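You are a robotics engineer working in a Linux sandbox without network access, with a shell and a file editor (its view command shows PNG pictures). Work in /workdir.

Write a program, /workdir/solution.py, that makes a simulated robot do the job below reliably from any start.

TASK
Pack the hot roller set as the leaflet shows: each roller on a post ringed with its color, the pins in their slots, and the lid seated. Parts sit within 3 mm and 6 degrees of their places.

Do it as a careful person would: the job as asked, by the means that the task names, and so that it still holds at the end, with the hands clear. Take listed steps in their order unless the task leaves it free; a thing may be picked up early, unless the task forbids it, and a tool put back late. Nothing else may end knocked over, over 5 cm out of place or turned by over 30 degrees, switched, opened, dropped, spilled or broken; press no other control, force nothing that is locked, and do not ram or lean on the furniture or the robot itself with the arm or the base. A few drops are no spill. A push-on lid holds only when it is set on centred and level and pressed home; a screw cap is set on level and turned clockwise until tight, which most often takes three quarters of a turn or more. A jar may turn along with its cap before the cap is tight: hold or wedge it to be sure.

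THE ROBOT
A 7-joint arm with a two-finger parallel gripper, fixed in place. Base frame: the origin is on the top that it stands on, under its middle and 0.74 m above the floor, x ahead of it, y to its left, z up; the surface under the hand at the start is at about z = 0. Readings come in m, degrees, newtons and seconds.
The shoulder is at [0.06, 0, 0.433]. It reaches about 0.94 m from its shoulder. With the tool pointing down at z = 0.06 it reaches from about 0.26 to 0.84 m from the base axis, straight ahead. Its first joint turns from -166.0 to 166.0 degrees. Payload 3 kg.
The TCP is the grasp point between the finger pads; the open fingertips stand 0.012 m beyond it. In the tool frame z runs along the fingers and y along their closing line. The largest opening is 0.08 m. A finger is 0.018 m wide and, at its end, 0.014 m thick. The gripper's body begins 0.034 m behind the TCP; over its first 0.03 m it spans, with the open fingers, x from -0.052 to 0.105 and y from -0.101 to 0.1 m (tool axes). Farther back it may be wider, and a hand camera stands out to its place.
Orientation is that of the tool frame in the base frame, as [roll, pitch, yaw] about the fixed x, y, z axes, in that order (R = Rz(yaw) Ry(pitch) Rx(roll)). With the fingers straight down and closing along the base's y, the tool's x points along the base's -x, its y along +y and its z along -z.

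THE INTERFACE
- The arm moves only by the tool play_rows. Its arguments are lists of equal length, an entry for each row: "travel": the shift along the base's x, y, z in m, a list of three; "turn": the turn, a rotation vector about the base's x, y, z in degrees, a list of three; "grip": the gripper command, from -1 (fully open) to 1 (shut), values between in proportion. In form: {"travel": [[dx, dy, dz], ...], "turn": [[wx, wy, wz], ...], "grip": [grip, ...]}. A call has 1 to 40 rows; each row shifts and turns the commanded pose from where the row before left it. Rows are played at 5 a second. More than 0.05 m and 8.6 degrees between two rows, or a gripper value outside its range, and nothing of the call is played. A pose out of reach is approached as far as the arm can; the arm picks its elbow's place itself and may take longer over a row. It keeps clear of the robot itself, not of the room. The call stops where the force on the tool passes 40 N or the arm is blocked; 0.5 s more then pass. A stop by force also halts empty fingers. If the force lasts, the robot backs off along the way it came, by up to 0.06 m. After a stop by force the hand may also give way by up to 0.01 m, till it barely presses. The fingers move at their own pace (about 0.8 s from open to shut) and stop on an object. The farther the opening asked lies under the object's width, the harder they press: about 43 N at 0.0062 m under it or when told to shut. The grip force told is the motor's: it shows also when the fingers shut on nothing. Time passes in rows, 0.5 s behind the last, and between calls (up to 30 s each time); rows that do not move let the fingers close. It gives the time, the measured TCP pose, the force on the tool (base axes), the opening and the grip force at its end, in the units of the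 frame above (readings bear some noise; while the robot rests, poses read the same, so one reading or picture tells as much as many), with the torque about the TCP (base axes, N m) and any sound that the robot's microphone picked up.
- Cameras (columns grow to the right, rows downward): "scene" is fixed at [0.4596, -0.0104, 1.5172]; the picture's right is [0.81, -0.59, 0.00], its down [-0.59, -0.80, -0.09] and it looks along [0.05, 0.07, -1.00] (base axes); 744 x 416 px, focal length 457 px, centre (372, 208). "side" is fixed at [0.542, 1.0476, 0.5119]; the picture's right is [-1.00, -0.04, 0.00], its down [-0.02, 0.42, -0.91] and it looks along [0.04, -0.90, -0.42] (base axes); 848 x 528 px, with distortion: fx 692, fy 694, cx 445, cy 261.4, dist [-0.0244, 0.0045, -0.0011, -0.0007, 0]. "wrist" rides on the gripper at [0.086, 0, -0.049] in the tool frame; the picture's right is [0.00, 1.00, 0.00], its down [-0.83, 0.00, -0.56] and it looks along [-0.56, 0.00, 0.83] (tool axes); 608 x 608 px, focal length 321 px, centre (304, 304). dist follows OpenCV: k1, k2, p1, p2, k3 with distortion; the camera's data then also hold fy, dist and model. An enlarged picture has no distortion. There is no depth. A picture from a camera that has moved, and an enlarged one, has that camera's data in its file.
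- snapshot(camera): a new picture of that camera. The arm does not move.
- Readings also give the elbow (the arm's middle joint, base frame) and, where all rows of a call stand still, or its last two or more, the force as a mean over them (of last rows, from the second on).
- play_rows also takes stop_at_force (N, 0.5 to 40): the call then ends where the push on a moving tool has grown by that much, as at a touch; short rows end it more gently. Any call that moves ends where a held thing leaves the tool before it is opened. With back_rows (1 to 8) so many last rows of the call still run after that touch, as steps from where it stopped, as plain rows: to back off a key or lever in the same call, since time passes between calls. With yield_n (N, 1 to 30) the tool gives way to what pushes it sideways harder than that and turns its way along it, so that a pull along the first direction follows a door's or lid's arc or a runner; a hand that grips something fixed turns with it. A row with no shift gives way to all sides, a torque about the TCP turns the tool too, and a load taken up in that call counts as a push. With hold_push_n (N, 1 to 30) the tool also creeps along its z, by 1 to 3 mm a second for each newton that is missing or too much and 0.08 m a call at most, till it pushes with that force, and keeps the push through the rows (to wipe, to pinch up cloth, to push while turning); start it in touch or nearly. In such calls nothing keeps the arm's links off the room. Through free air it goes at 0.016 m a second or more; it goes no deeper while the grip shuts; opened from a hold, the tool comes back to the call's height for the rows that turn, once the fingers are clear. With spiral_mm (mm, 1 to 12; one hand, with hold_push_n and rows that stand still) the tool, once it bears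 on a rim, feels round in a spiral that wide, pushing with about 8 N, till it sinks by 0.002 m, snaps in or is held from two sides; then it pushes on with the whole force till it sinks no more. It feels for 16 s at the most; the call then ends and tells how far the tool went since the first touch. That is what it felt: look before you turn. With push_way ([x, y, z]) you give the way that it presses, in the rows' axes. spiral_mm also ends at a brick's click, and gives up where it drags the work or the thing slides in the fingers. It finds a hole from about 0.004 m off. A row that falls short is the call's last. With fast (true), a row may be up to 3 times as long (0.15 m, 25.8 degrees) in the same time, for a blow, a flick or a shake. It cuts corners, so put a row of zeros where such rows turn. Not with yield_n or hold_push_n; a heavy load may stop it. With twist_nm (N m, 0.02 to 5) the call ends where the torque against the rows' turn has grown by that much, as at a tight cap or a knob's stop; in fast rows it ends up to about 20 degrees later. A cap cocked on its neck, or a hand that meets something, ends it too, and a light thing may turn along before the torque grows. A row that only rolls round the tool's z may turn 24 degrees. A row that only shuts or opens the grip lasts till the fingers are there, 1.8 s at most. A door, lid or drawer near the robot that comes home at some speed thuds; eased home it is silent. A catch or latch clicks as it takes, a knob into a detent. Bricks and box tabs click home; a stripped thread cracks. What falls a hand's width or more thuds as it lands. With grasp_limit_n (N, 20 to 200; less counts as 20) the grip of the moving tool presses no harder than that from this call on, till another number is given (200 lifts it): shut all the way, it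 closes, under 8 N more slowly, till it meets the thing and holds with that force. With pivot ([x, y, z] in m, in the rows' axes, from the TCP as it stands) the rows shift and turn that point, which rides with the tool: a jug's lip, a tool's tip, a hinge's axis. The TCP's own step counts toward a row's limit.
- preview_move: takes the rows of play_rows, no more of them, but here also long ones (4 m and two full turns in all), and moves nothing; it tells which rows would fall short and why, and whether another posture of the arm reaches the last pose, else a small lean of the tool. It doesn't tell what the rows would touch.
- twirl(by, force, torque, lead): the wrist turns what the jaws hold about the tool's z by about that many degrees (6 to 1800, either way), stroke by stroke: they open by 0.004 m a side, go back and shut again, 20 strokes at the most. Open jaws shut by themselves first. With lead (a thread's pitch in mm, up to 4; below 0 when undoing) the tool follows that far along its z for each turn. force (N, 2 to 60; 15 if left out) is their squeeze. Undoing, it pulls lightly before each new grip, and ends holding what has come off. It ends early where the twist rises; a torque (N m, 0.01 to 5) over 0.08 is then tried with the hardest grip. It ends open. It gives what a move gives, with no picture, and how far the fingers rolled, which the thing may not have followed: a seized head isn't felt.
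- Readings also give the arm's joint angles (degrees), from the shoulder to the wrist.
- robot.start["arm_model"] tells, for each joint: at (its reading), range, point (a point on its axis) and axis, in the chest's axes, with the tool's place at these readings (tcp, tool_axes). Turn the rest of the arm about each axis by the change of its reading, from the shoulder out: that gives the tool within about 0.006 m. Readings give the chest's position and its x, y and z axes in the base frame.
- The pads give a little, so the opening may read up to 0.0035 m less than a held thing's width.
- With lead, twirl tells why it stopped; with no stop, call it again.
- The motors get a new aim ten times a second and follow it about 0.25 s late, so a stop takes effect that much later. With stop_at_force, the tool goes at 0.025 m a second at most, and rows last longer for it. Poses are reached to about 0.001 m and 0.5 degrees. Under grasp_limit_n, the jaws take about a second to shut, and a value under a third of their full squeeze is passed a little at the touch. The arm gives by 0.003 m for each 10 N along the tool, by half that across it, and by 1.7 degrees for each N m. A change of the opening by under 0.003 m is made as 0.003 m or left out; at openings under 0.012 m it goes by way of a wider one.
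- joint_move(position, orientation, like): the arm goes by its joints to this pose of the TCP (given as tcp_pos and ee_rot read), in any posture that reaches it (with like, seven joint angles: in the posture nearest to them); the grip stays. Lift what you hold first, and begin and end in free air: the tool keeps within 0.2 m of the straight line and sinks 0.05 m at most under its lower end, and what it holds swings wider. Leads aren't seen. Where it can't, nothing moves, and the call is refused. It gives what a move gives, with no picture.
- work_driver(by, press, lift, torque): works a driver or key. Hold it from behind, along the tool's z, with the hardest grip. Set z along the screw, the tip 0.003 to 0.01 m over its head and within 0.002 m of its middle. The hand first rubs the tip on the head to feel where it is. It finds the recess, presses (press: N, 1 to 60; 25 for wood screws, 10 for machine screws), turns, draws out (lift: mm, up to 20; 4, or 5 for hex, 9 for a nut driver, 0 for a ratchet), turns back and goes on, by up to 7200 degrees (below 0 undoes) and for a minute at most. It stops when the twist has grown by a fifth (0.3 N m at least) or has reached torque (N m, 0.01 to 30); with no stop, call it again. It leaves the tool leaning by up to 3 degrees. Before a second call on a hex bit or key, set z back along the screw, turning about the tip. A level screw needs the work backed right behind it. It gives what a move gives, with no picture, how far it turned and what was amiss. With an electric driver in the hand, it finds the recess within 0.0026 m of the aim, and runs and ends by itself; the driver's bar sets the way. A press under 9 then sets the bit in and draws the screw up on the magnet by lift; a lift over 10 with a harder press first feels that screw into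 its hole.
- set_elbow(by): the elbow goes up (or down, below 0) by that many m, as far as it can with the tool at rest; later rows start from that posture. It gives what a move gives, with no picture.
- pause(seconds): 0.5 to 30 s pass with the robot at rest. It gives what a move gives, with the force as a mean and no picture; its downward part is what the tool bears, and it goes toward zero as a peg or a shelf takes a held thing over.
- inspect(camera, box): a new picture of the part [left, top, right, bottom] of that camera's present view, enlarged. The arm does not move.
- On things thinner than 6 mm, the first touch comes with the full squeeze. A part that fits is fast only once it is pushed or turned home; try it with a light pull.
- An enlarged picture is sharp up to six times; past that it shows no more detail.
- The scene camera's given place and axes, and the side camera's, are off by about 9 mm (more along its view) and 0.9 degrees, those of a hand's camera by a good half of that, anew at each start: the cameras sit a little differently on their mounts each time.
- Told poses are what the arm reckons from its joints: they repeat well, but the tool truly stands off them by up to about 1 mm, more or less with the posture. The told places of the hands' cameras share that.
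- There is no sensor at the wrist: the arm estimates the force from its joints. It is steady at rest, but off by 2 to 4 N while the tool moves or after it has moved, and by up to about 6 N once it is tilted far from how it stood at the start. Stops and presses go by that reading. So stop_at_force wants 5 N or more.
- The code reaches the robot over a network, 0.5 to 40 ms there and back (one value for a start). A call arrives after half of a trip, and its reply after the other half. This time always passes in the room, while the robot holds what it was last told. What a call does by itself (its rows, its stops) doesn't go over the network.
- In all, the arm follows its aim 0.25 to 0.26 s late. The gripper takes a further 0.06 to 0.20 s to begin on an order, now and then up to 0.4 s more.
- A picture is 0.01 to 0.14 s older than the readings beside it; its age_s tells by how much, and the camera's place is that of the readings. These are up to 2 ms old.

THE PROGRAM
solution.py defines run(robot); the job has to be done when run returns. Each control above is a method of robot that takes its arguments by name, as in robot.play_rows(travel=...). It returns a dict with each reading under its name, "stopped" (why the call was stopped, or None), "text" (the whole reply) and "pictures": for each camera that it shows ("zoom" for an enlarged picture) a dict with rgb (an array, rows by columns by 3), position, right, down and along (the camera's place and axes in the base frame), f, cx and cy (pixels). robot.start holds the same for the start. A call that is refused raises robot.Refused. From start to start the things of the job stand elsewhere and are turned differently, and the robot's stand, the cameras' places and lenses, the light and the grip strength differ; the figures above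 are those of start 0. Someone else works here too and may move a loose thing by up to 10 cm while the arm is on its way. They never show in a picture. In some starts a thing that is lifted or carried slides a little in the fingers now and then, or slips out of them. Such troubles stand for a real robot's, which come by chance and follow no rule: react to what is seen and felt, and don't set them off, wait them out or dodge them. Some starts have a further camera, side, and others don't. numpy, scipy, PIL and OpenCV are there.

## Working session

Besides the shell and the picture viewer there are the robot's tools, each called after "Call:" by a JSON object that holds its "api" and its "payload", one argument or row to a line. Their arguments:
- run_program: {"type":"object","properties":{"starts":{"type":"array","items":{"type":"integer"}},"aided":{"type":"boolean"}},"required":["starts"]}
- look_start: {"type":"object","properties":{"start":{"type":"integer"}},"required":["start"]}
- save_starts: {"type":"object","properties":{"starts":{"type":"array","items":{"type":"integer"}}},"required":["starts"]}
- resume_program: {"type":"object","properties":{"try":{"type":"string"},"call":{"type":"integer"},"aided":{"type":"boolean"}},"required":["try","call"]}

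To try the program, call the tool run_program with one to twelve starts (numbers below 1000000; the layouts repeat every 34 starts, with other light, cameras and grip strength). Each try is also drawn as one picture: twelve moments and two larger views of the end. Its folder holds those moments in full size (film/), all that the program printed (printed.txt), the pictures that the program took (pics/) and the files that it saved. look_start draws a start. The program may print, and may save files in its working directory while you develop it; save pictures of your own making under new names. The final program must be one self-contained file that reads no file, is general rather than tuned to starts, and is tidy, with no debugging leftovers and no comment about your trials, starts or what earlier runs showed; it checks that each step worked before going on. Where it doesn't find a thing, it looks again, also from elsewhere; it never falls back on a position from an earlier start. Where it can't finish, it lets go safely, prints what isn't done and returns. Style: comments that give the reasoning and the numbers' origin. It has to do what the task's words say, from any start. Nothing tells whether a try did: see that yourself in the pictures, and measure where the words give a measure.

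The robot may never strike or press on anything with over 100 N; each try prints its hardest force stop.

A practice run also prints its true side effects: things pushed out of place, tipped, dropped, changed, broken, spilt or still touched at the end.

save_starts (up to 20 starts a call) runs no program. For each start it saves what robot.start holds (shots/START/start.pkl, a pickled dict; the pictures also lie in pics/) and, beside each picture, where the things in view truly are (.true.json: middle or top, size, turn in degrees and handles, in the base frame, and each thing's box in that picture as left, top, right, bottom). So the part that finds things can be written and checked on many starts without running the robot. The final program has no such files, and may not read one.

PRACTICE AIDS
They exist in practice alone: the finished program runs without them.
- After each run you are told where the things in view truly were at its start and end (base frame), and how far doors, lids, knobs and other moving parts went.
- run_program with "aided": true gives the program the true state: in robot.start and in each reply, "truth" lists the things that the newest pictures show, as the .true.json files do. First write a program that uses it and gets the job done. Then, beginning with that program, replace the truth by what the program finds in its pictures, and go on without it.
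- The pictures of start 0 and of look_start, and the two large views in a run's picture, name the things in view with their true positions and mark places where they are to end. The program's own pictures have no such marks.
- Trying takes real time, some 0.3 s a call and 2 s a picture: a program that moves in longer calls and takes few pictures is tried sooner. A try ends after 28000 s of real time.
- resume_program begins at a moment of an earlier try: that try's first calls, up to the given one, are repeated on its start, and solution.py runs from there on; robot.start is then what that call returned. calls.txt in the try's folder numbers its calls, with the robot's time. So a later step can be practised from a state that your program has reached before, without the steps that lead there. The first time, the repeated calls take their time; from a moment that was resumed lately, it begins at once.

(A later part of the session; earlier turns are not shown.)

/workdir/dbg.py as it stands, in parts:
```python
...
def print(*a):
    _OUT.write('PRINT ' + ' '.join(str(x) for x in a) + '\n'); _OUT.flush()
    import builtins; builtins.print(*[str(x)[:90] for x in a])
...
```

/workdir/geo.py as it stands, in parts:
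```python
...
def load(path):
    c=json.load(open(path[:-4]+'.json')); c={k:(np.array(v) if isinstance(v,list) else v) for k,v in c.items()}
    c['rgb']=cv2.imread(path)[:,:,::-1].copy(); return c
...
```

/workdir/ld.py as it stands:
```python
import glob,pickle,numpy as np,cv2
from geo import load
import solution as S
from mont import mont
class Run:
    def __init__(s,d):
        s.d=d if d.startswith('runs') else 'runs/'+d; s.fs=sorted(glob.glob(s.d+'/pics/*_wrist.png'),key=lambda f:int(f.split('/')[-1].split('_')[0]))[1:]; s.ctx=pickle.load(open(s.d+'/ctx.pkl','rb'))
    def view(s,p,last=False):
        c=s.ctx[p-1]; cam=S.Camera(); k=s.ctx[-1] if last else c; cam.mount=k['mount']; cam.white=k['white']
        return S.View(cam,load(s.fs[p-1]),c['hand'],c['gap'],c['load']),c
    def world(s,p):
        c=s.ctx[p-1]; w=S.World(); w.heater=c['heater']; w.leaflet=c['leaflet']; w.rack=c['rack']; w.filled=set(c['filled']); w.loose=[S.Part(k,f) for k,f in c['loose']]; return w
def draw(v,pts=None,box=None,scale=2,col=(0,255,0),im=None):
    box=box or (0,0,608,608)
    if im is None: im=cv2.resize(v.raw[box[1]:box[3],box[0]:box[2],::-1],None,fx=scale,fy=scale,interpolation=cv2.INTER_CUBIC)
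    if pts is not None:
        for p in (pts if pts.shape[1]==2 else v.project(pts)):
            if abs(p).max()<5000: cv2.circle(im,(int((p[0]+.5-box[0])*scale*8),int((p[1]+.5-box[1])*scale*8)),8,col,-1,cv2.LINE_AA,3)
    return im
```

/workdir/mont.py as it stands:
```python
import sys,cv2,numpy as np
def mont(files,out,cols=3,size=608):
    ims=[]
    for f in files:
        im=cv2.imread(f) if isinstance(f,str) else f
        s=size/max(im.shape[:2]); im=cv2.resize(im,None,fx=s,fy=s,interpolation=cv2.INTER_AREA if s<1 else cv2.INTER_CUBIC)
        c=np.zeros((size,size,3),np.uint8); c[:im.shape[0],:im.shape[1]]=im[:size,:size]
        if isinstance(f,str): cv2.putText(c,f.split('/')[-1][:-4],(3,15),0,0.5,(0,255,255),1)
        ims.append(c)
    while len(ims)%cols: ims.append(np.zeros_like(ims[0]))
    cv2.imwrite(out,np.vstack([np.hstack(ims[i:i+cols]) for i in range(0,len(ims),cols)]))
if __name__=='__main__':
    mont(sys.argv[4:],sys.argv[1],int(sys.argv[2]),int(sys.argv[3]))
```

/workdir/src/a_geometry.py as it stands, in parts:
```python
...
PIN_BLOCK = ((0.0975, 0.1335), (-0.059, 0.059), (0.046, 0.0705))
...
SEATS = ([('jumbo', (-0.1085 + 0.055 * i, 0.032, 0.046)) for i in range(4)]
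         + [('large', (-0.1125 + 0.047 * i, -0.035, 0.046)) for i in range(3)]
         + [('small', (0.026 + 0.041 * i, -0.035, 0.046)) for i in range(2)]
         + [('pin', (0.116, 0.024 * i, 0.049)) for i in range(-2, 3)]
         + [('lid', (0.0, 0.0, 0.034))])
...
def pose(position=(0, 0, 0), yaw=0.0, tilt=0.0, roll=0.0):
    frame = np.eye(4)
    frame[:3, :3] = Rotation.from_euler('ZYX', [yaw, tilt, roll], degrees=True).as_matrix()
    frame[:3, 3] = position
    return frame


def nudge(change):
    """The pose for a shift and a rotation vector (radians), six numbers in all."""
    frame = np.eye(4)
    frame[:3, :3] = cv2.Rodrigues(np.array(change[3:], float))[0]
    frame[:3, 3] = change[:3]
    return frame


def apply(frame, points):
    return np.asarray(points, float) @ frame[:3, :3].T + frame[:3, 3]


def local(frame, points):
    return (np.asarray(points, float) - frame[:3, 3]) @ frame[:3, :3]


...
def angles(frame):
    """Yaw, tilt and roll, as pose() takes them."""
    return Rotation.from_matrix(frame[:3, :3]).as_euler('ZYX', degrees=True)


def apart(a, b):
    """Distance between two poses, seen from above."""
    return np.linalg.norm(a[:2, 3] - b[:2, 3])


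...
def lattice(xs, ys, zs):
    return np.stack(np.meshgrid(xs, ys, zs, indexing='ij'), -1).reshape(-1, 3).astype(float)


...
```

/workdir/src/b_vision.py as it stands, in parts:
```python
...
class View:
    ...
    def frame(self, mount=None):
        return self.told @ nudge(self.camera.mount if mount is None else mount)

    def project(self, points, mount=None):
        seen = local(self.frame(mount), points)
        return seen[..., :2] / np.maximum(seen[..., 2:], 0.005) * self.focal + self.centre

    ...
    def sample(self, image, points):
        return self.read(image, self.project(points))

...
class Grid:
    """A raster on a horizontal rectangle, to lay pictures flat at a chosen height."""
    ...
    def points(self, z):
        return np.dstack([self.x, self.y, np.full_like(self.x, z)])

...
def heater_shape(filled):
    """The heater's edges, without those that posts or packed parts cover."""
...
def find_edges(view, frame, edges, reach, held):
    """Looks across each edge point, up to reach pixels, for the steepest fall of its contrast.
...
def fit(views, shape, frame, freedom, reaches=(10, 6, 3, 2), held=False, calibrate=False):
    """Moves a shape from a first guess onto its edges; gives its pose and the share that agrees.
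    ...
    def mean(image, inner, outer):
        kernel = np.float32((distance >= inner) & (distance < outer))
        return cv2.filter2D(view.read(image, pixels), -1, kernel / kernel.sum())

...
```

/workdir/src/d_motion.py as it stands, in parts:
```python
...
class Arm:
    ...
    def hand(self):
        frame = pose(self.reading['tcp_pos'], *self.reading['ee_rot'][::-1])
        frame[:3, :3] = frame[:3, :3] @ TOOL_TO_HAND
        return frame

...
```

View /workdir/pics/m.png

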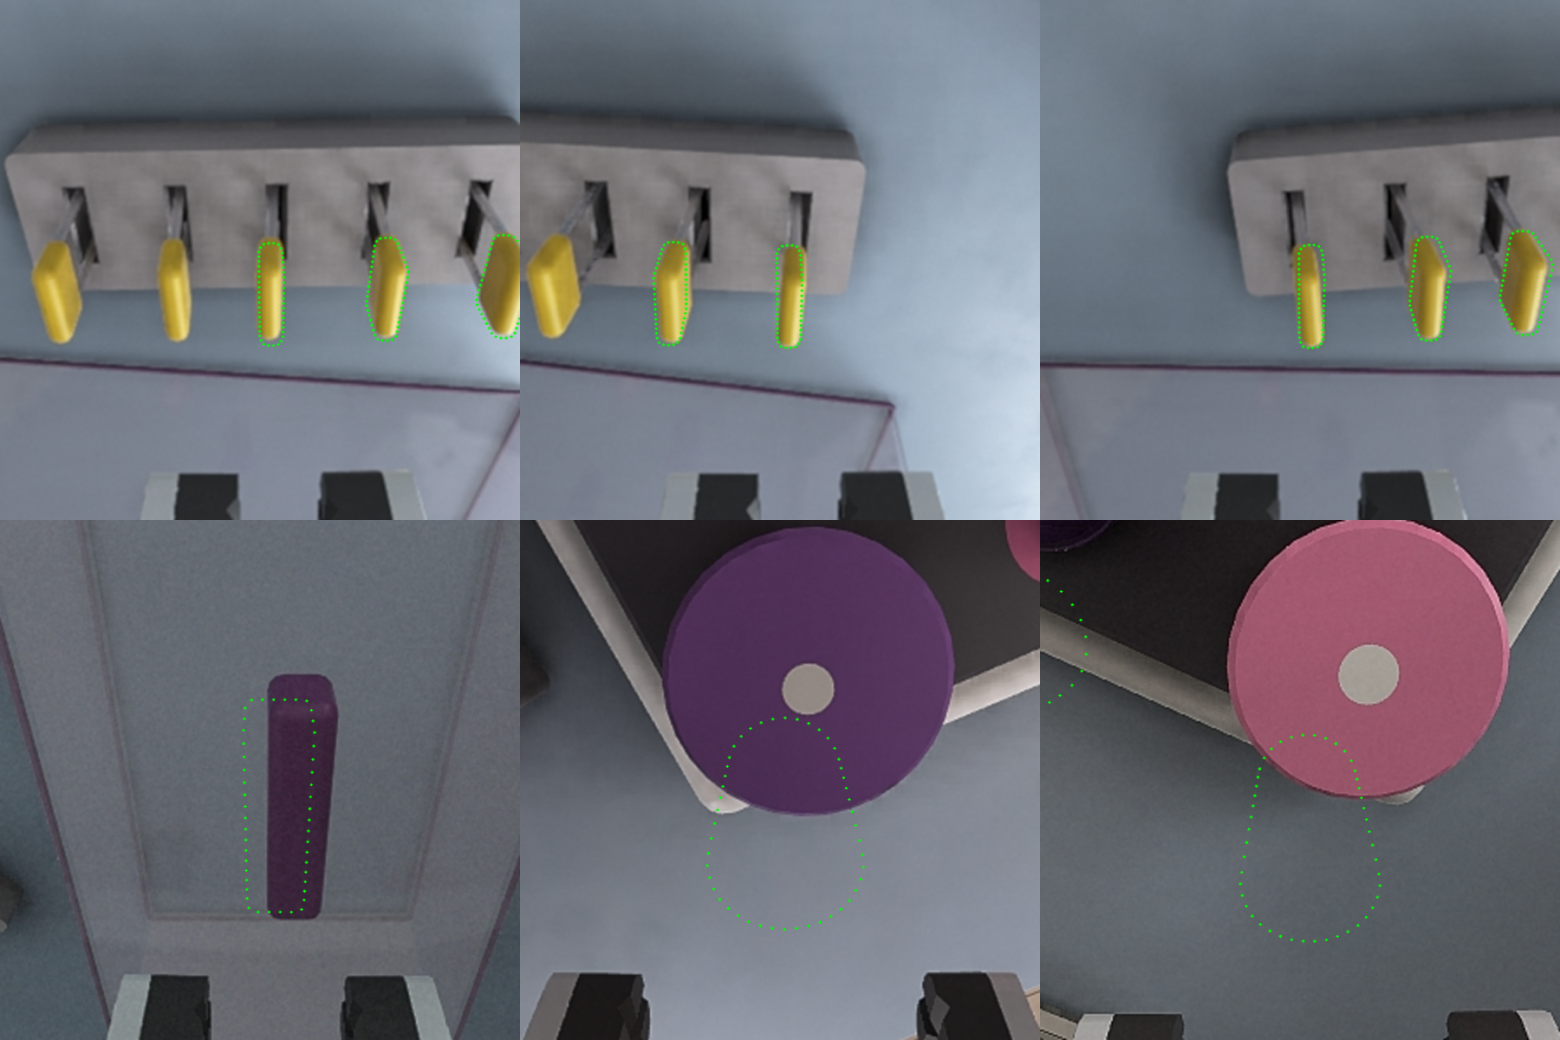

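```bash
cd /workdir && for s in 18 29; do echo == $s; awk '/plan pin/{f=1} /plan lid/{f=0} f' runs/008_start$s/log.txt | grep -v -e ' held ' -e ' grip gap' | cut -c1-135 | head -48; done
```

```text
== 18
[230 p42 t302] plan pin merit 10.1 grip z0.063 [0. 0.] w0.006 pick r0.53 t13 place r0.42 t105 drop 0.000 seat 9
[234 p43 t314] approach moved 0.4 ERR(1.3 -1.1 0.0 yaw0.6 tilt 3)
   true in hand [ 0.7 -0.1  0.1] tilt 0 gap 0.0052
[241 p44 t325] heater share 0.94 moved 0.9 ERR(2.0 -0.6 0.0 yaw0.1 tilt 0)
[243 p44 t330] put short 0.1  F [-0.5, -0.4, 5.5]
[246 p45 t332] heater share 0.94 moved 0.0 ERR(1.9 -0.7 0.0 yaw-0.0 tilt 0)
[246 p45 t332] seated off 3.7 share 0.79
[246 p45 t332] unseated 
[248 p45 t332] plan pin merit 8.4 grip z0.058 [0. 0.] w0.006 pick r0.52 t189 place r0.40 t106 drop 0.004 seat 10
[252 p46 t343] approach moved 0.7 ERR(0.9 0.0 0.0 yaw1.3 tilt 3)
   true in hand [ 1.5  0.4 -0.2] tilt 0 gap 0.0056
[259 p47 t354] heater share 0.95 moved 0.3 ERR(1.8 -1.0 0.0 yaw-0.1 tilt 0)
[261 p47 t357] put short 18.1 STOP F [-0.3, -1.6, 2.5]
   true in hand [0.7 0.1 0.5] tilt 0 gap 0.0056
[265 p48 t359] heater share 0.97 moved 0.1 ERR(1.9 -0.9 0.0 yaw-0.0 tilt 0)
[267 p48 t363] put short 12.5 STOP F [-0.3, -1.2, 1.8]
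   true in hand [1.4 0.4 0.4] tilt 1 gap 0.0056
[271 p49 t365] heater share 0.92 moved 0.7 ERR(1.2 -1.2 0.0 yaw-0.1 tilt 0)
[273 p49 t369] put short 19.0 STOP F [0.7, 0.4, 1.6]
   true in hand [1.  0.3 0.8] tilt 1 gap 0.0056
[277 p50 t371] heater share 0.97 moved 0.4 ERR(1.4 -0.9 0.0 yaw-0.0 tilt 0)
[279 p50 t375] put short 12.5 STOP F [-0.2, -1.6, 0.6]
   true in hand [ 0.8 -0.   0.3] tilt 1 gap 0.0056
[283 p51 t377] heater share 0.99 moved 0.1 ERR(1.5 -0.9 0.0 yaw-0.1 tilt 0)
[285 p51 t381] put short 18.4 STOP F [-0.6, -0.9, 0.7]
   true in hand [0.7 0.5 0.7] tilt 1 gap 0.0056
[289 p52 t383] heater share 1.00 moved 0.4 ERR(1.6 -0.5 0.0 yaw0.0 tilt 0)
[291 p52 t387] put short 12.3 STOP F [-0.3, -2.3, 2.8]
PRINT Trying again: the pin part would not go into its place.
[292 p52 t388] setback 
PRINT Stopped: holding.
cpu 48
== 29
[263 p39 t326] plan pin merit 7.8 grip z0.058 [0. 0.] w0.006 pick r0.65 t64 place r0.36 t-65 drop 0.000 seat 9
[268 p40 t336] approach moved 1.3 ERR(-1.5 -1.7 0.0 yaw-1.3 tilt 3)
PRINT Trying again: the fingers met something on the way down.
[270 p40 t340] setback 
[273 p40 t341] plan pin merit 10.0 grip z0.063 [0. 0.] w0.006 pick r0.59 t73 place r0.36 t-65 drop 0.000 seat 9
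[278 p41 t353] approach moved 0.7 ERR(0.9 -0.9 -0.0 yaw-0.3 tilt 3)
   true in hand [ 1.3 -0.1 -0.7] tilt 1 gap 0.0053
[286 p42 t366] heater share 0.84 moved 0.6 ERR(-2.2 -1.7 -0.0 yaw0.3 tilt 0)
[288 p42 t369] put short 22.4 STOP F [0.0, 0.3, 0.5]
   true in hand [ 0.8  0.3 -0.1] tilt 1 gap 0.0053
[292 p43 t371] heater share 0.84 moved 0.3 ERR(-2.0 -1.4 -0.0 yaw0.2 tilt 0)
[294 p43 t376] put short 0.7 STOP F [-1.3, -0.6, 2.7]
[297 p44 t378] heater share 0.89 moved 0.2 ERR(-2.2 -1.4 -0.0 yaw0.2 tilt 0)
[297 p44 t378] seated off 1.1 share 0.92
[299 p44 t378] plan pin merit 9.6 grip z0.058 [0. 0.] w0.006 pick r0.57 t71 place r0.38 t-66 drop 0.004 seat 10
[304 p45 t392] approach moved 1.6 ERR(1.3 -1.7 0.0 yaw0.1 tilt 3)
   true in hand [ 2.5  0.3 -0.1] tilt 0 gap 0.0053
[312 p46 t404] heater share 0.91 moved 0.5 ERR(-2.4 -1.0 -0.0 yaw0.1 tilt 0)
[314 p46 t408] put short 19.3 STOP F [1.2, -0.5, 1.0]
   true in hand [ 2.5 -0.1 -0.3] tilt 1 gap 0.0053
[318 p47 t410] heater share 0.95 moved 0.3 ERR(-2.2 -0.8 -0.0 yaw0.1 tilt 0)
[320 p47 t414] put short 18.9 STOP F [-0.4, -0.9, 4.1]
   true in hand [ 2.1 -0.   0.2] tilt 1 gap 0.0053
[324 p48 t415] heater share 0.96 moved 0.4 ERR(-2.2 -1.1 -0.0 yaw0.2 tilt 0)
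[326 p48 t419] put short 18.5 STOP F [-0.8, -0.8, 3.5]
   true in hand [ 2.8 -0.7  0.8] tilt 1 gap 0.0053
[330 p49 t421] heater share 0.88 moved 0.2 ERR(-2.2 -1.0 -0.0 yaw0.1 tilt 0)
[332 p49 t425] put short -0.6  F [0.6, -0.1, 2.5]
[335 p50 t428] heater share 0.89 moved 0.3 ERR(-2.2 -1.2 -0.0 yaw0.1 tilt 0)
[335 p50 t428] seated off 3.6 share 0.90
[335 p50 t428] unseated 
[337 p50 t428] plan pin merit 6.2 grip z0.063 [0. 0.] w0.006 pick r0.67 t68 place r0.41 t-67 drop 0.000 seat 11
[342 p51 t438] approach moved 6.9 ERR(0.1 -0.5 0.0 yaw-1.4 tilt 1)
   true in hand [ 0.5 -0.5  0.1] tilt 0 gap 0.0050
[350 p52 t451] heater share 0.91 moved 0.4 ERR(-2.1 -0.9 -0.0 yaw-0.1 tilt 0)
[352 p52 t455] put short 11.0 STOP F [-1.0, 0.0, 3.8]
   true in hand [-0.7  0.   0.3] tilt 1 gap 0.0050
[356 p53 t457] heater share 0.90 moved 0.1 ERR(-2.0 -0.8 -0.0 yaw-0.1 tilt 0)
[358 p53 t462] put short 10.3 STOP F [-0.7, 0.4, 1.1]
   true in hand [0.  0.2 0.1] tilt 1 gap 0.0050
[362 p54 t464] heater share 0.88 moved 0.3 ERR(-2.2 -0.8 -0.0 yaw-0.1 tilt 0)
[364 p54 t467] put short 22.9 STOP F [-1.2, -1.0, 3.3]
   true in hand [ 0.  -0.5 -0.1] tilt 1 gap 0.0050
[368 p55 t469] heater share 0.88 moved 0.1 ERR(-2.2 -0.8 -0.0 yaw-0.0 tilt 0)
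[370 p55 t474] put short -0.2 STOP F [0.4, 0.5, 1.8]
[373 p56 t476] heater share 0.96 moved 0.2 ERR(-2.1 -1.0 -0.0 yaw-0.1 tilt 0)
[373 p56 t476] seated off 1.8 share 0.92
[375 p56 t476] plan pin merit 6.4 grip z0.063 [0. 0.] w0.006 pick r0.62 t71 place r0.43 t-69 drop 0.000 seat 12
```

```bash
cd /workdir && grep -n -B8 -A8 'slipped' runs/008_start1/log.txt | cut -c1-150; cat > t6.py <<'E'
from ld import *
ims=[]
for d,p in (('008_start18',5),('008_start18',47),('008_start4',34),('008_start29',46)):
    r=Run(d); v,c=r.view(p,True)
    g=c['gap']/2
    pts=S.apply(v.hand,S.lattice([-.009],[-g-.014,-g-.007,-g,g,g+.007,g+.014],np.linspace(-.012,.006,4)))
    ims.append(draw(v,pts,(40,370,220,550) if p==5 else (204,270,404,470) if p>40 else (104,70,504,470),4 if p!=34 else 2))
mont(ims,'pics/m.png',2,640)
E
python3 t6.py
```

```text
48-[147 p26 t191] heater share 0.98 moved 0.2 ERR(-1.1 -1.0 0.0 yaw-0.1 tilt 0)
49-[149 p26 t197] put short -0.0 STOP F [-1.4, 0.2, 0.5]
50-[152 p27 t199] heater share 0.97 moved 0.2 ERR(-1.1 -0.7 0.0 yaw-0.1 tilt 0)
51-[152 p27 t199] seated off 0.7 share 1.00
52-[154 p27 t199] plan large merit 15.0 grip z0.050 [0. 0.] w0.033 pick r0.54 t14 place r0.36 t-70 drop 0.000 seat 5
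53-[159 p28 t210] approach moved 1.1 ERR(-0.2 -1.2 0.0 tilt 0)
54-[162 p28 t215] grip gap 0.0318 force 25.1
55-   [163] play_rows stopped=stopped in row 3: the held thing left the tool; the commanded pose is  []
56:PRINT Trying again: the large part slipped out of the fingers.
57-[163 p28 t216] setback 
58-[165 p28 t217] plan large merit 15.0 grip z0.050 [0. 0.] w0.033 pick r0.30 t13 place r0.36 t-70 drop 0.000 seat 5
59-[170 p29 t225] approach moved 0.7 ERR(0.2 -0.6 0.0 tilt 0)
60-[173 p29 t230] grip gap 0.0314 force 25.0
61-   true in hand [0.  0.1 0.1] tilt 1 gap 0.0314
62-[178 p30 t237] held share 0.69 slide [ 3.6 -1.7 -0.3] rot [0.1 5.8 0.9] ERR(2.0 -1.0 -0.3 tilt 1)
63-[178 p30 t237] heater share 0.80 moved 1.5 ERR(0.2 -1.4 0.0 yaw-0.2 tilt 0)
64-[180 p30 t241] put short 0.2  F [-3.1, 1.6, 1.2]
```

View /workdir/pics/m.png

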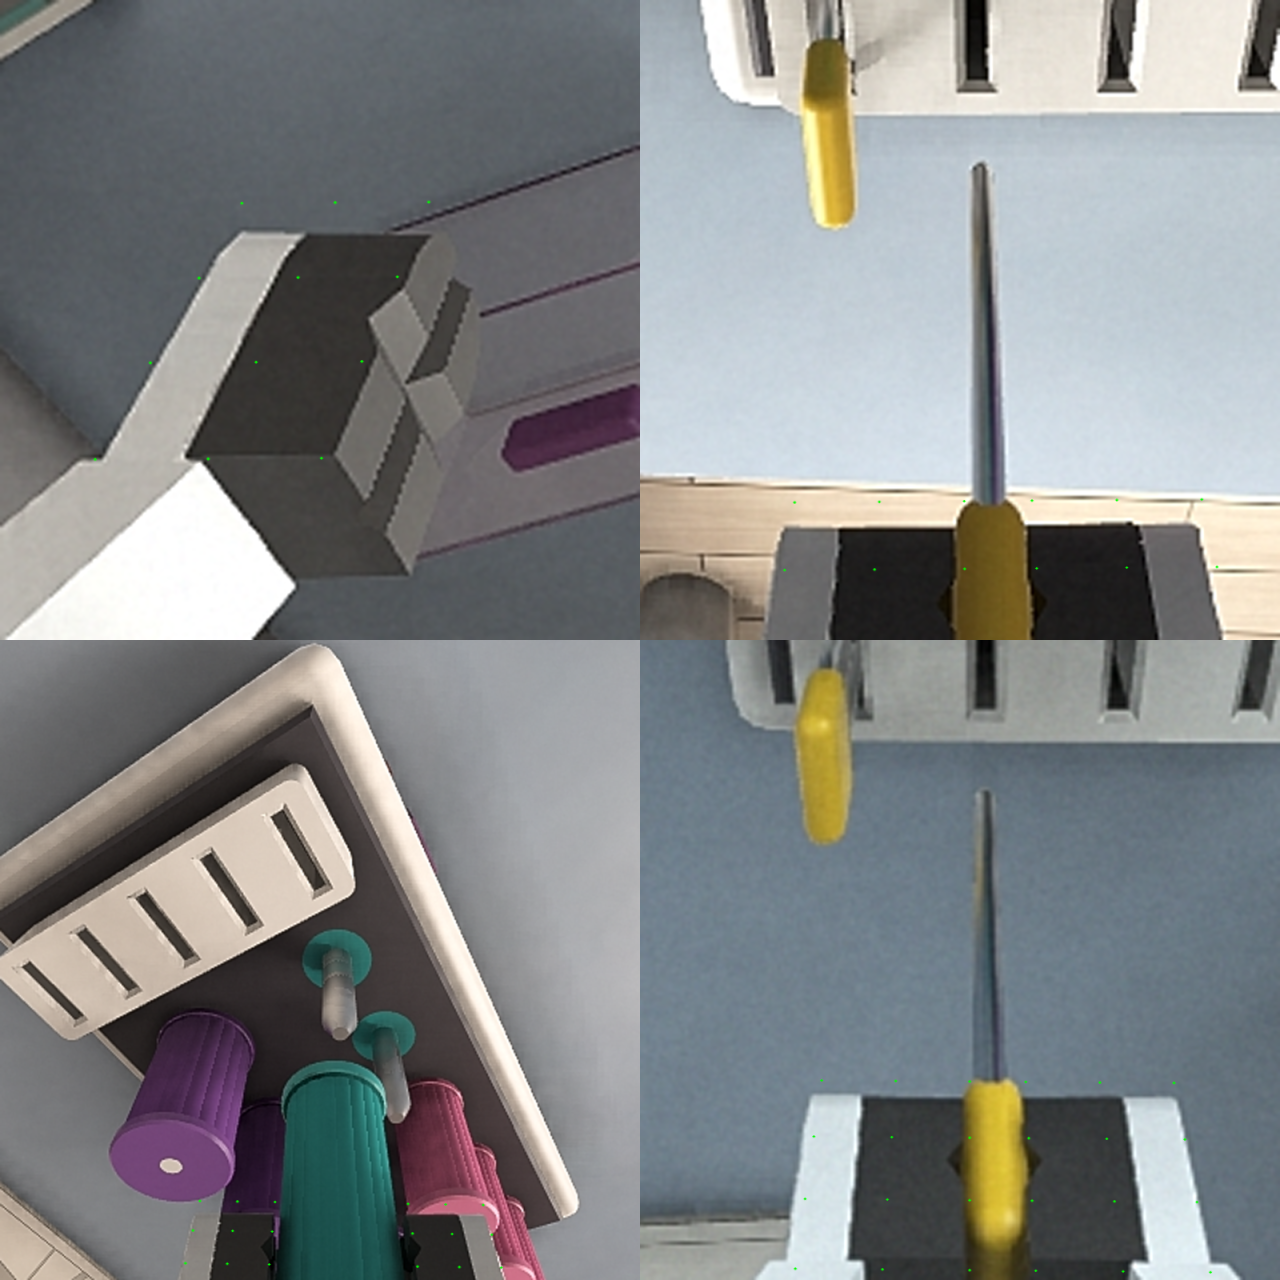

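```bash
cd /workdir && cat > t7.py <<'E'
from ld import *
import sys
np.set_printoptions(precision=1,suppress=True,linewidth=200)
for d in sorted(glob.glob('runs/008_start*')):
    r=Run(d); H=[];R=[];P=[];Hh=[]
    for p in range(12,len(r.ctx)):
        c=r.ctx[p-1]; n=r.ctx[p]; hand=c['hand']; Rz=S.pose(yaw=S.angles(hand)[0])[:3,:3]
        ht=[t for t in c['truth'] if 'heater' in t['name']]
        if c['held'] is not None and ht:
            e=n['heater'][:3,3]-ht[0]['centre']; e[2]=0; H.append((e@Rz)[:2]*1000); Hh.append((e@n['heater'][:3,:3])[:2]*1000)
        elif c['held'] is None and hand[2,3]<.135:
            for k,f in n['loose']:
                if S.apart(f,hand)<.012 and k!='lid':
                    t=min([t for t in c['truth'] if k in t['name']],key=lambda t:np.linalg.norm(f[:2,3]-t['centre'][:2]),default=None)
                    if t is None: continue
                    e=f[:3,3]-t['centre']; e[2]=0
                    if np.linalg.norm(e)<.006: (P if k=='pin' else R).append((e@Rz)[:2]*1000)
    f=lambda a:'%s±%s'%(np.mean(a,0),np.std(a,0)) if len(a) else '-'
    print(d[5:],'heater(hand)',f(H),'heater(own)',f(Hh),'roller',f(R),'pin',f(P),'mount',r.ctx[-1]['mount'][:3]*1000)
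E
python3 t7.py
```

```text
008_start1 heater(hand) [0.3 0.9]±[1.1 0.9] heater(own) [-1.1 -1. ]±[0.8 0.4] roller - pin - mount [-3.3 -2.5  3.1]
008_start13 heater(hand) [-0.3  0.6]±[1.  0.6] heater(own) [-1.2 -0.3]±[0.4 0.1] roller - pin [-0.7 -1.7]±[0. 0.] mount [-0.2 -1.6 -0.7]
008_start18 heater(hand) [ 0.2 -0.8]±[1.8 0.5] heater(own) [-2.  -0.4]±[0.3 0.2] roller - pin - mount [-1.9 -3.3  8.5]
008_start29 heater(hand) [-1.3  0.1]±[1.3 1.6] heater(own) [-2.  -1.2]±[0.2 0.3] roller - pin [-0.8  2.1]±[0. 0.] mount [-2.7 -3.6 -2.5]
008_start32 heater(hand) [-0.5 -0.8]±[0.3 0.1] heater(own) [-1.  -0.1]±[0.1 0.1] roller - pin - mount [-1.6  4.1  2. ]
008_start4 heater(hand) [ 1.2 -1.2]±[0.6 0.7] heater(own) [-0.8  1.7]±[0.2 0.6] roller - pin - mount [-3.5 -7.2 -1.6]
```

```bash
cd /workdir && cat > t7.py <<'E'
from ld import *
np.set_printoptions(precision=1,suppress=True,linewidth=200)
acc={}
for d in sorted(glob.glob('runs/00[78]_start*')):
    try: r=Run(d)
    except Exception: continue
    seen=set()
    for c in r.ctx[12:]:
        ht=[t for t in c['truth'] if 'heater' in t['name']]
        if not ht: continue
        Hf=S.pose([*ht[0]['centre'][:2],0],ht[0]['yaw'])
        if abs((S.angles(c['heater'])[0]-ht[0]['yaw']+180)%360-180)>90: Hf=Hf@S.pose(yaw=180)
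        for t in c['truth']:
            for i,(k,at) in enumerate(S.SEATS):
                e=(S.local(Hf,t['centre'])-at-(0,0,.031))*1000
                if k in t['name'] and 'holder' not in t['name'] and np.abs(e).max()<5 and (i,tuple(t['centre'])) not in seen:
                    seen.add((i,tuple(t['centre']))); acc.setdefault(i,[]).append([*e,t['tilt']])
for i in sorted(acc): print(i,S.SEATS[i][0],len(acc[i]),np.mean(acc[i],0),np.std(acc[i],0), np.array(acc[i]).tolist() and (np.round(acc[i],1).tolist() if i>8 else ''))
print([t for t in r.ctx[9]['truth'] if 'heater' in t['name']])
r=Run('008_start18'); print([t for t in r.ctx[42]['truth'] if 'pin' in t['name']][:3])
E
python3 t7.py
```

```text
0 jumbo 7 [-1.4 -0.2 -0.   0. ] [0.5 0.4 0.  0. ] 
1 jumbo 7 [-1.3 -0.4 -0.   0. ] [0.5 0.5 0.  0. ] 
2 jumbo 6 [-1.4 -0.4 -0.   0. ] [0.6 0.4 0.  0. ] 
3 jumbo 7 [-1.4 -0.2 -0.   0. ] [0.6 0.6 0.  0. ] 
4 large 6 [-1.3 -0.5  0.   0. ] [0.5 0.5 0.  0. ] 
5 large 5 [-1.8 -0.2 -0.   0. ] [0.5 0.4 0.  0. ] 
6 large 5 [-1.  -0.3 -0.   0. ] [0.7 0.8 0.  0. ] 
7 small 4 [-2.  -0.3  0.   0. ] [0.4 0.7 0.  0. ] 
8 small 4 [-2. -0.  0.  0.] [0.6 0.8 0.  0. ] 
9 pin 5 [-2.8 -0.2 -0.   3. ] [0.5 1.4 0.  1.5] [[-3.4, 0.6, 0.0, 4.0], [-3.2, -2.4, 0.0, 4.0], [-3.0, 1.8, -0.0, 4.0], [-2.3, -0.1, -0.0, 0.0], [-2.3, -1.1, -0.0, 3.0]]
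10 pin 4 [-2.7 -0.4  0.   2.5] [0.5 1.5 0.  1.7] [[-2.5, -0.2, 0.0, 0.0], [-2.3, -2.2, 0.0, 4.0], [-2.7, 1.9, -0.0, 4.0], [-3.5, -1.1, -0.0, 2.0]]
11 pin 3 [-3.4 -0.8 -0.   0.3] [0.6 0.5 0.  0.5] [[-2.5, -1.1, 0.0, 0.0], [-3.8, -0.1, -0.0, 0.0], [-3.8, -1.1, -0.0, 1.0]]
12 pin 2 [-3.1 -0.6 -0.   2. ] [0.  0.5 0.  2. ] [[-3.1, -0.1, -0.0, 0.0], [-3.0, -1.1, -0.0, 4.0]]
13 pin 1 [-2.3 -1.  -0.   2. ] [0. 0. 0. 0.] [[-2.3, -1.0, -0.0, 2.0]]
[{'name': 'roller heater', 'centre': [0.461, 0.064, 0.046], 'size': [0.31, 0.16, 0.092], 'yaw': -132.0, 'tilt': 0, 'foot_top_z': [0.0, 0.092]}]
[{'name': 'roller pin', 'centre': [0.478, 0.312, 0.035], 'size': [0.023, 0.006, 0.062], 'yaw': -138.0, 'tilt': 3, 'foot_top_z': [0.004, 0.066]}, {'name': 'roller pin', 'centre': [0.498, 0.29, 0.035], 'size': [0.023, 0.006, 0.062], 'yaw': -138.0, 'tilt': 3, 'foot_top_z': [0.004, 0.066]}, {'name': 'roller pin', 'centre': [0.518, 0.268, 0.035], 'size': [0.023, 0.006, 0.062], 'yaw': -138.0, 'tilt': 3, 'foot_top_z': [0.004, 0.066]}]
```

```bash
cd /workdir && grep -l '"dist"' shots/*/pics/*wrist.json runs/008*/pics/000_wrist.json 2>/dev/null | wc -l; python3 - <<'E'
import json,glob
print(sorted({(round(json.load(open(f))['f']),json.load(open(f))['cx']) for f in glob.glob('/workdir/shots/*/pics/*wrist.json')}))
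E
cat > ba2.py <<'E'
from ld import *
from scipy.optimize import least_squares
from scipy.sparse import lil_matrix
np.set_printoptions(precision=2,suppress=True,linewidth=200)
import sys
obs=[]; groups={}; mounts=[]; frames=[]
runs=sorted(glob.glob('runs/008_start*'))
def label(points,contrast):
    c=points.mean(0)
    if contrast in S.ROLLER_RADIUS or abs(c[2]-S.POST_TOP)<1e-4:
        i=np.argmin([np.hypot(*(c[:2]-at[:2])) for k,at in S.SEATS[:9]]); return ('ring%d' if contrast!='bright' else 'tip%d')%i
    if contrast=='bright': return 'block'
    if abs(c[2]-S.PIN_BLOCK[2][1])<1e-4: return 'slot'
    return 'deck%.3f'%c[2]
for ri,d in enumerate(runs):
    r=Run(d); mounts.append(r.ctx[-1]['mount'])
    for p in range(8,len(r.ctx)):
        c=r.ctx[p-1]; fr=r.ctx[p]['heater']
        if S.apart(c['hand'],fr)>.16 or c['hand'][2,3]>.27: continue
        v,c=r.view(p,True); filled=r.ctx[p]['filled']
        fr,sh=S.fit([v],S.heater_shape(filled),fr,S.ON_TABLE)
        frames.append((ri,v,fr))
        for e in S.heater_shape(filled)(v,fr):
            if not len(e[0]): continue
            pts,pix,nor,_=S.find_edges(v,fr,[e],5,False)
            if not len(pts): continue
            out=e[1][[np.argmin(np.linalg.norm(e[0]-q,axis=1)) for q in pts]]
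            g=groups.setdefault(label(e[0],e[3]),len(groups))
            obs.append((len(frames)-1,g,pts,out,pix,nor))
print(len(frames),len(obs),sum(len(o[2]) for o in obs))
G=len(groups); R=len(runs); V=len(frames)
names=list(groups)
# linearise
rows=sum(len(o[2]) for o in obs); N=5*G+6*R+6*V
import scipy.sparse as sp
I=[];J=[];D=[];b=[];at=0;gid=[]
for vi,g,pts,out,pix,nor in obs:
    ri,v,fr=frames[vi]
    def res(x): 
        P=pts+x[:3]+out*np.array([x[3],x[4],0])
        return ((v.project(S.apply(fr@S.nudge(x[11:17]),P),mounts[ri]+x[5:11])-pix)*nor).sum(1)
    r0=res(np.zeros(17)); cols=list(range(5*g,5*g+5))+list(range(5*G+6*ri,5*G+6*ri+6))+list(range(5*G+6*R+6*vi,5*G+6*R+6*vi+6))
    for k,cc in enumerate(cols):
        x=np.zeros(17);x[k]=1e-5; I+=list(range(at,at+len(r0)));J+=[cc]*len(r0);D+=list((res(x)-r0)/1e-5)
    b+=list(r0);at+=len(r0);gid+=[g]*len(r0)
A=sp.csr_matrix((D,(I,J)),shape=(rows,N)); b=np.array(b); gid=np.array(gid)
sig=np.concatenate([[.002,.002,1e-6 if n[:4] in('ring',) else .002,.002,.002] for n in names]+[[.002]*3+[.006]*3]*R+[[.002,.002,.0006,.002,.002,.01]]*V)
w=np.ones(rows)
for it in range(12):
    H=(A.T@sp.diags(w)@A).toarray()+np.diag((1/sig)**2); x=np.linalg.solve(H,-A.T@(w*b)); e=A@x+b; w=1/(1+(e/.5)**2)
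for n in sorted(names): g=groups[n]; print(n,x[5*g:5*g+5]*1000,'n',(gid==g).sum(),'mad %.2f inl %.2f'%(np.median(abs(e[gid==g])),(abs(e[gid==g])<1.2).mean()))
for i in range(R): m=x[5*G+6*i:5*G+6*i+6]; print(runs[i],m[:3]*1000,np.degrees(m[3:]))
E
python3 ba2.py
```

```text
0
[(321, 304.0)]
156 2847 27706
block [-0.59  0.03  1.34  0.15 -0.79] n 3409 mad 0.12 inl 0.93
deck0.034 [0.41 0.04 2.4  0.83 0.27] n 2145 mad 0.08 inl 0.96
deck0.046 [-0.86  0.05 -2.32 -0.41  0.57] n 6342 mad 0.07 inl 0.99
ring0 [0.07 0.1  0.   0.02 0.02] n 485 mad 0.07 inl 1.00
ring1 [0.16 0.09 0.   0.02 0.01] n 744 mad 0.06 inl 1.00
ring2 [0.24 0.09 0.   0.02 0.01] n 972 mad 0.07 inl 1.00
ring3 [ 0.31  0.09 -0.   -0.    0.02] n 933 mad 0.07 inl 1.00
ring4 [ 0.06 -0.01  0.    0.14  0.12] n 843 mad 0.08 inl 1.00
ring5 [0.13 0.   0.   0.13 0.11] n 1285 mad 0.09 inl 1.00
ring6 [ 0.2  -0.   -0.    0.11  0.1 ] n 1591 mad 0.09 inl 1.00
ring7 [-0.22 -0.   -0.   -0.    0.  ] n 1804 mad 0.06 inl 1.00
ring8 [-0.16 -0.   -0.    0.   -0.  ] n 1590 mad 0.06 inl 1.00
slot [-1.95  0.    1.6  -0.65  0.  ] n 1612 mad 0.82 inl 0.58
tip0 [ 0.05  0.08 -0.15 -0.11 -0.16] n 158 mad 0.21 inl 0.78
tip1 [ 0.16  0.09 -0.1  -0.17 -0.16] n 275 mad 0.13 inl 0.86
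tip2 [ 0.22  0.11 -0.08 -0.16 -0.15] n 378 mad 0.14 inl 0.88
tip3 [ 0.35  0.11 -0.12 -0.14 -0.16] n 289 mad 0.22 inl 0.77
tip4 [ 0.05  0.01 -0.16 -0.11 -0.16] n 402 mad 0.20 inl 0.77
tip5 [ 0.16 -0.   -0.1  -0.13 -0.13] n 536 mad 0.12 inl 0.89
tip6 [ 0.23  0.   -0.11 -0.14 -0.13] n 696 mad 0.12 inl 0.91
tip7 [-0.2  -0.01 -0.12 -0.26 -0.24] n 695 mad 0.14 inl 0.89
tip8 [-0.15  0.01 -0.11 -0.25 -0.23] n 522 mad 0.19 inl 0.77
runs/008_start1 [-0.18  0.26  0.27] [0.12 0.06 0.  ]
runs/008_start13 [-0.13  0.55  0.45] [0.2  0.03 0.01]
runs/008_start18 [-0.42  0.02  0.31] [0.06 0.12 0.05]
runs/008_start29 [-0.01  0.17  0.09] [0.06 0.   0.04]
runs/008_start32 [0.35 0.25 0.16] [ 0.08 -0.08 -0.  ]
runs/008_start4 [-1.43  0.74  0.91] [0.2  0.42 0.16]
```

```bash
cd /workdir && cat > t7.py <<'E'
from ld import *
g=S.Grid((.09,-.035),(.145,.035),.0001); ims=[]
for d in ('008_start18','008_start29','008_start13'):
    r=Run(d); acc=[]
    for p in range(8,42):
        c=r.ctx[p-1]; fr=r.ctx[p]['heater']
        if S.apart(c['hand'],fr)>.16 or c['hand'][2,3]>.27 or 9 in r.ctx[p]['filled']: continue
        v,c=r.view(p,True); P=S.apply(fr,g.points(.0718)); 
        if v.sample(v.clear,P).min()<.99: continue
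        eye=S.local(fr,v.frame()[:3,3]); acc.append((np.hypot(eye[0]-.115,eye[1])/eye[2],p,v.sample(v.raw,P),eye))
    acc.sort(key=lambda a:a[0])
    for a in acc[:2]:
        im=a[2][:,:,::-1].copy(); print(d,a[1],a[3].round(3))
        for x in (.1147-.0135,.1147-.012,.1147+.012,.1147+.0135,.1149-.018,.1149+.018): im[int(round((x-.09)*1e4)),::4]=(0,255,0)
        for y in (-.024,0,.024):
            for dy in (-.0035,.0035): im[::4,int(round((y+dy+.035)*1e4))]=(0,255,0)
        ims.append(im)
mont(ims,'pics/m.png',3,520)
E
python3 t7.py
```

```text
008_start18 24 [0.116 0.092 0.209]
008_start18 25 [0.115 0.092 0.207]
008_start29 16 [ 0.059 -0.049  0.234]
008_start29 17 [ 0.059 -0.05   0.23 ]
008_start13 26 [ 0.119 -0.03   0.216]
008_start13 37 [ 0.115 -0.081  0.246]
```

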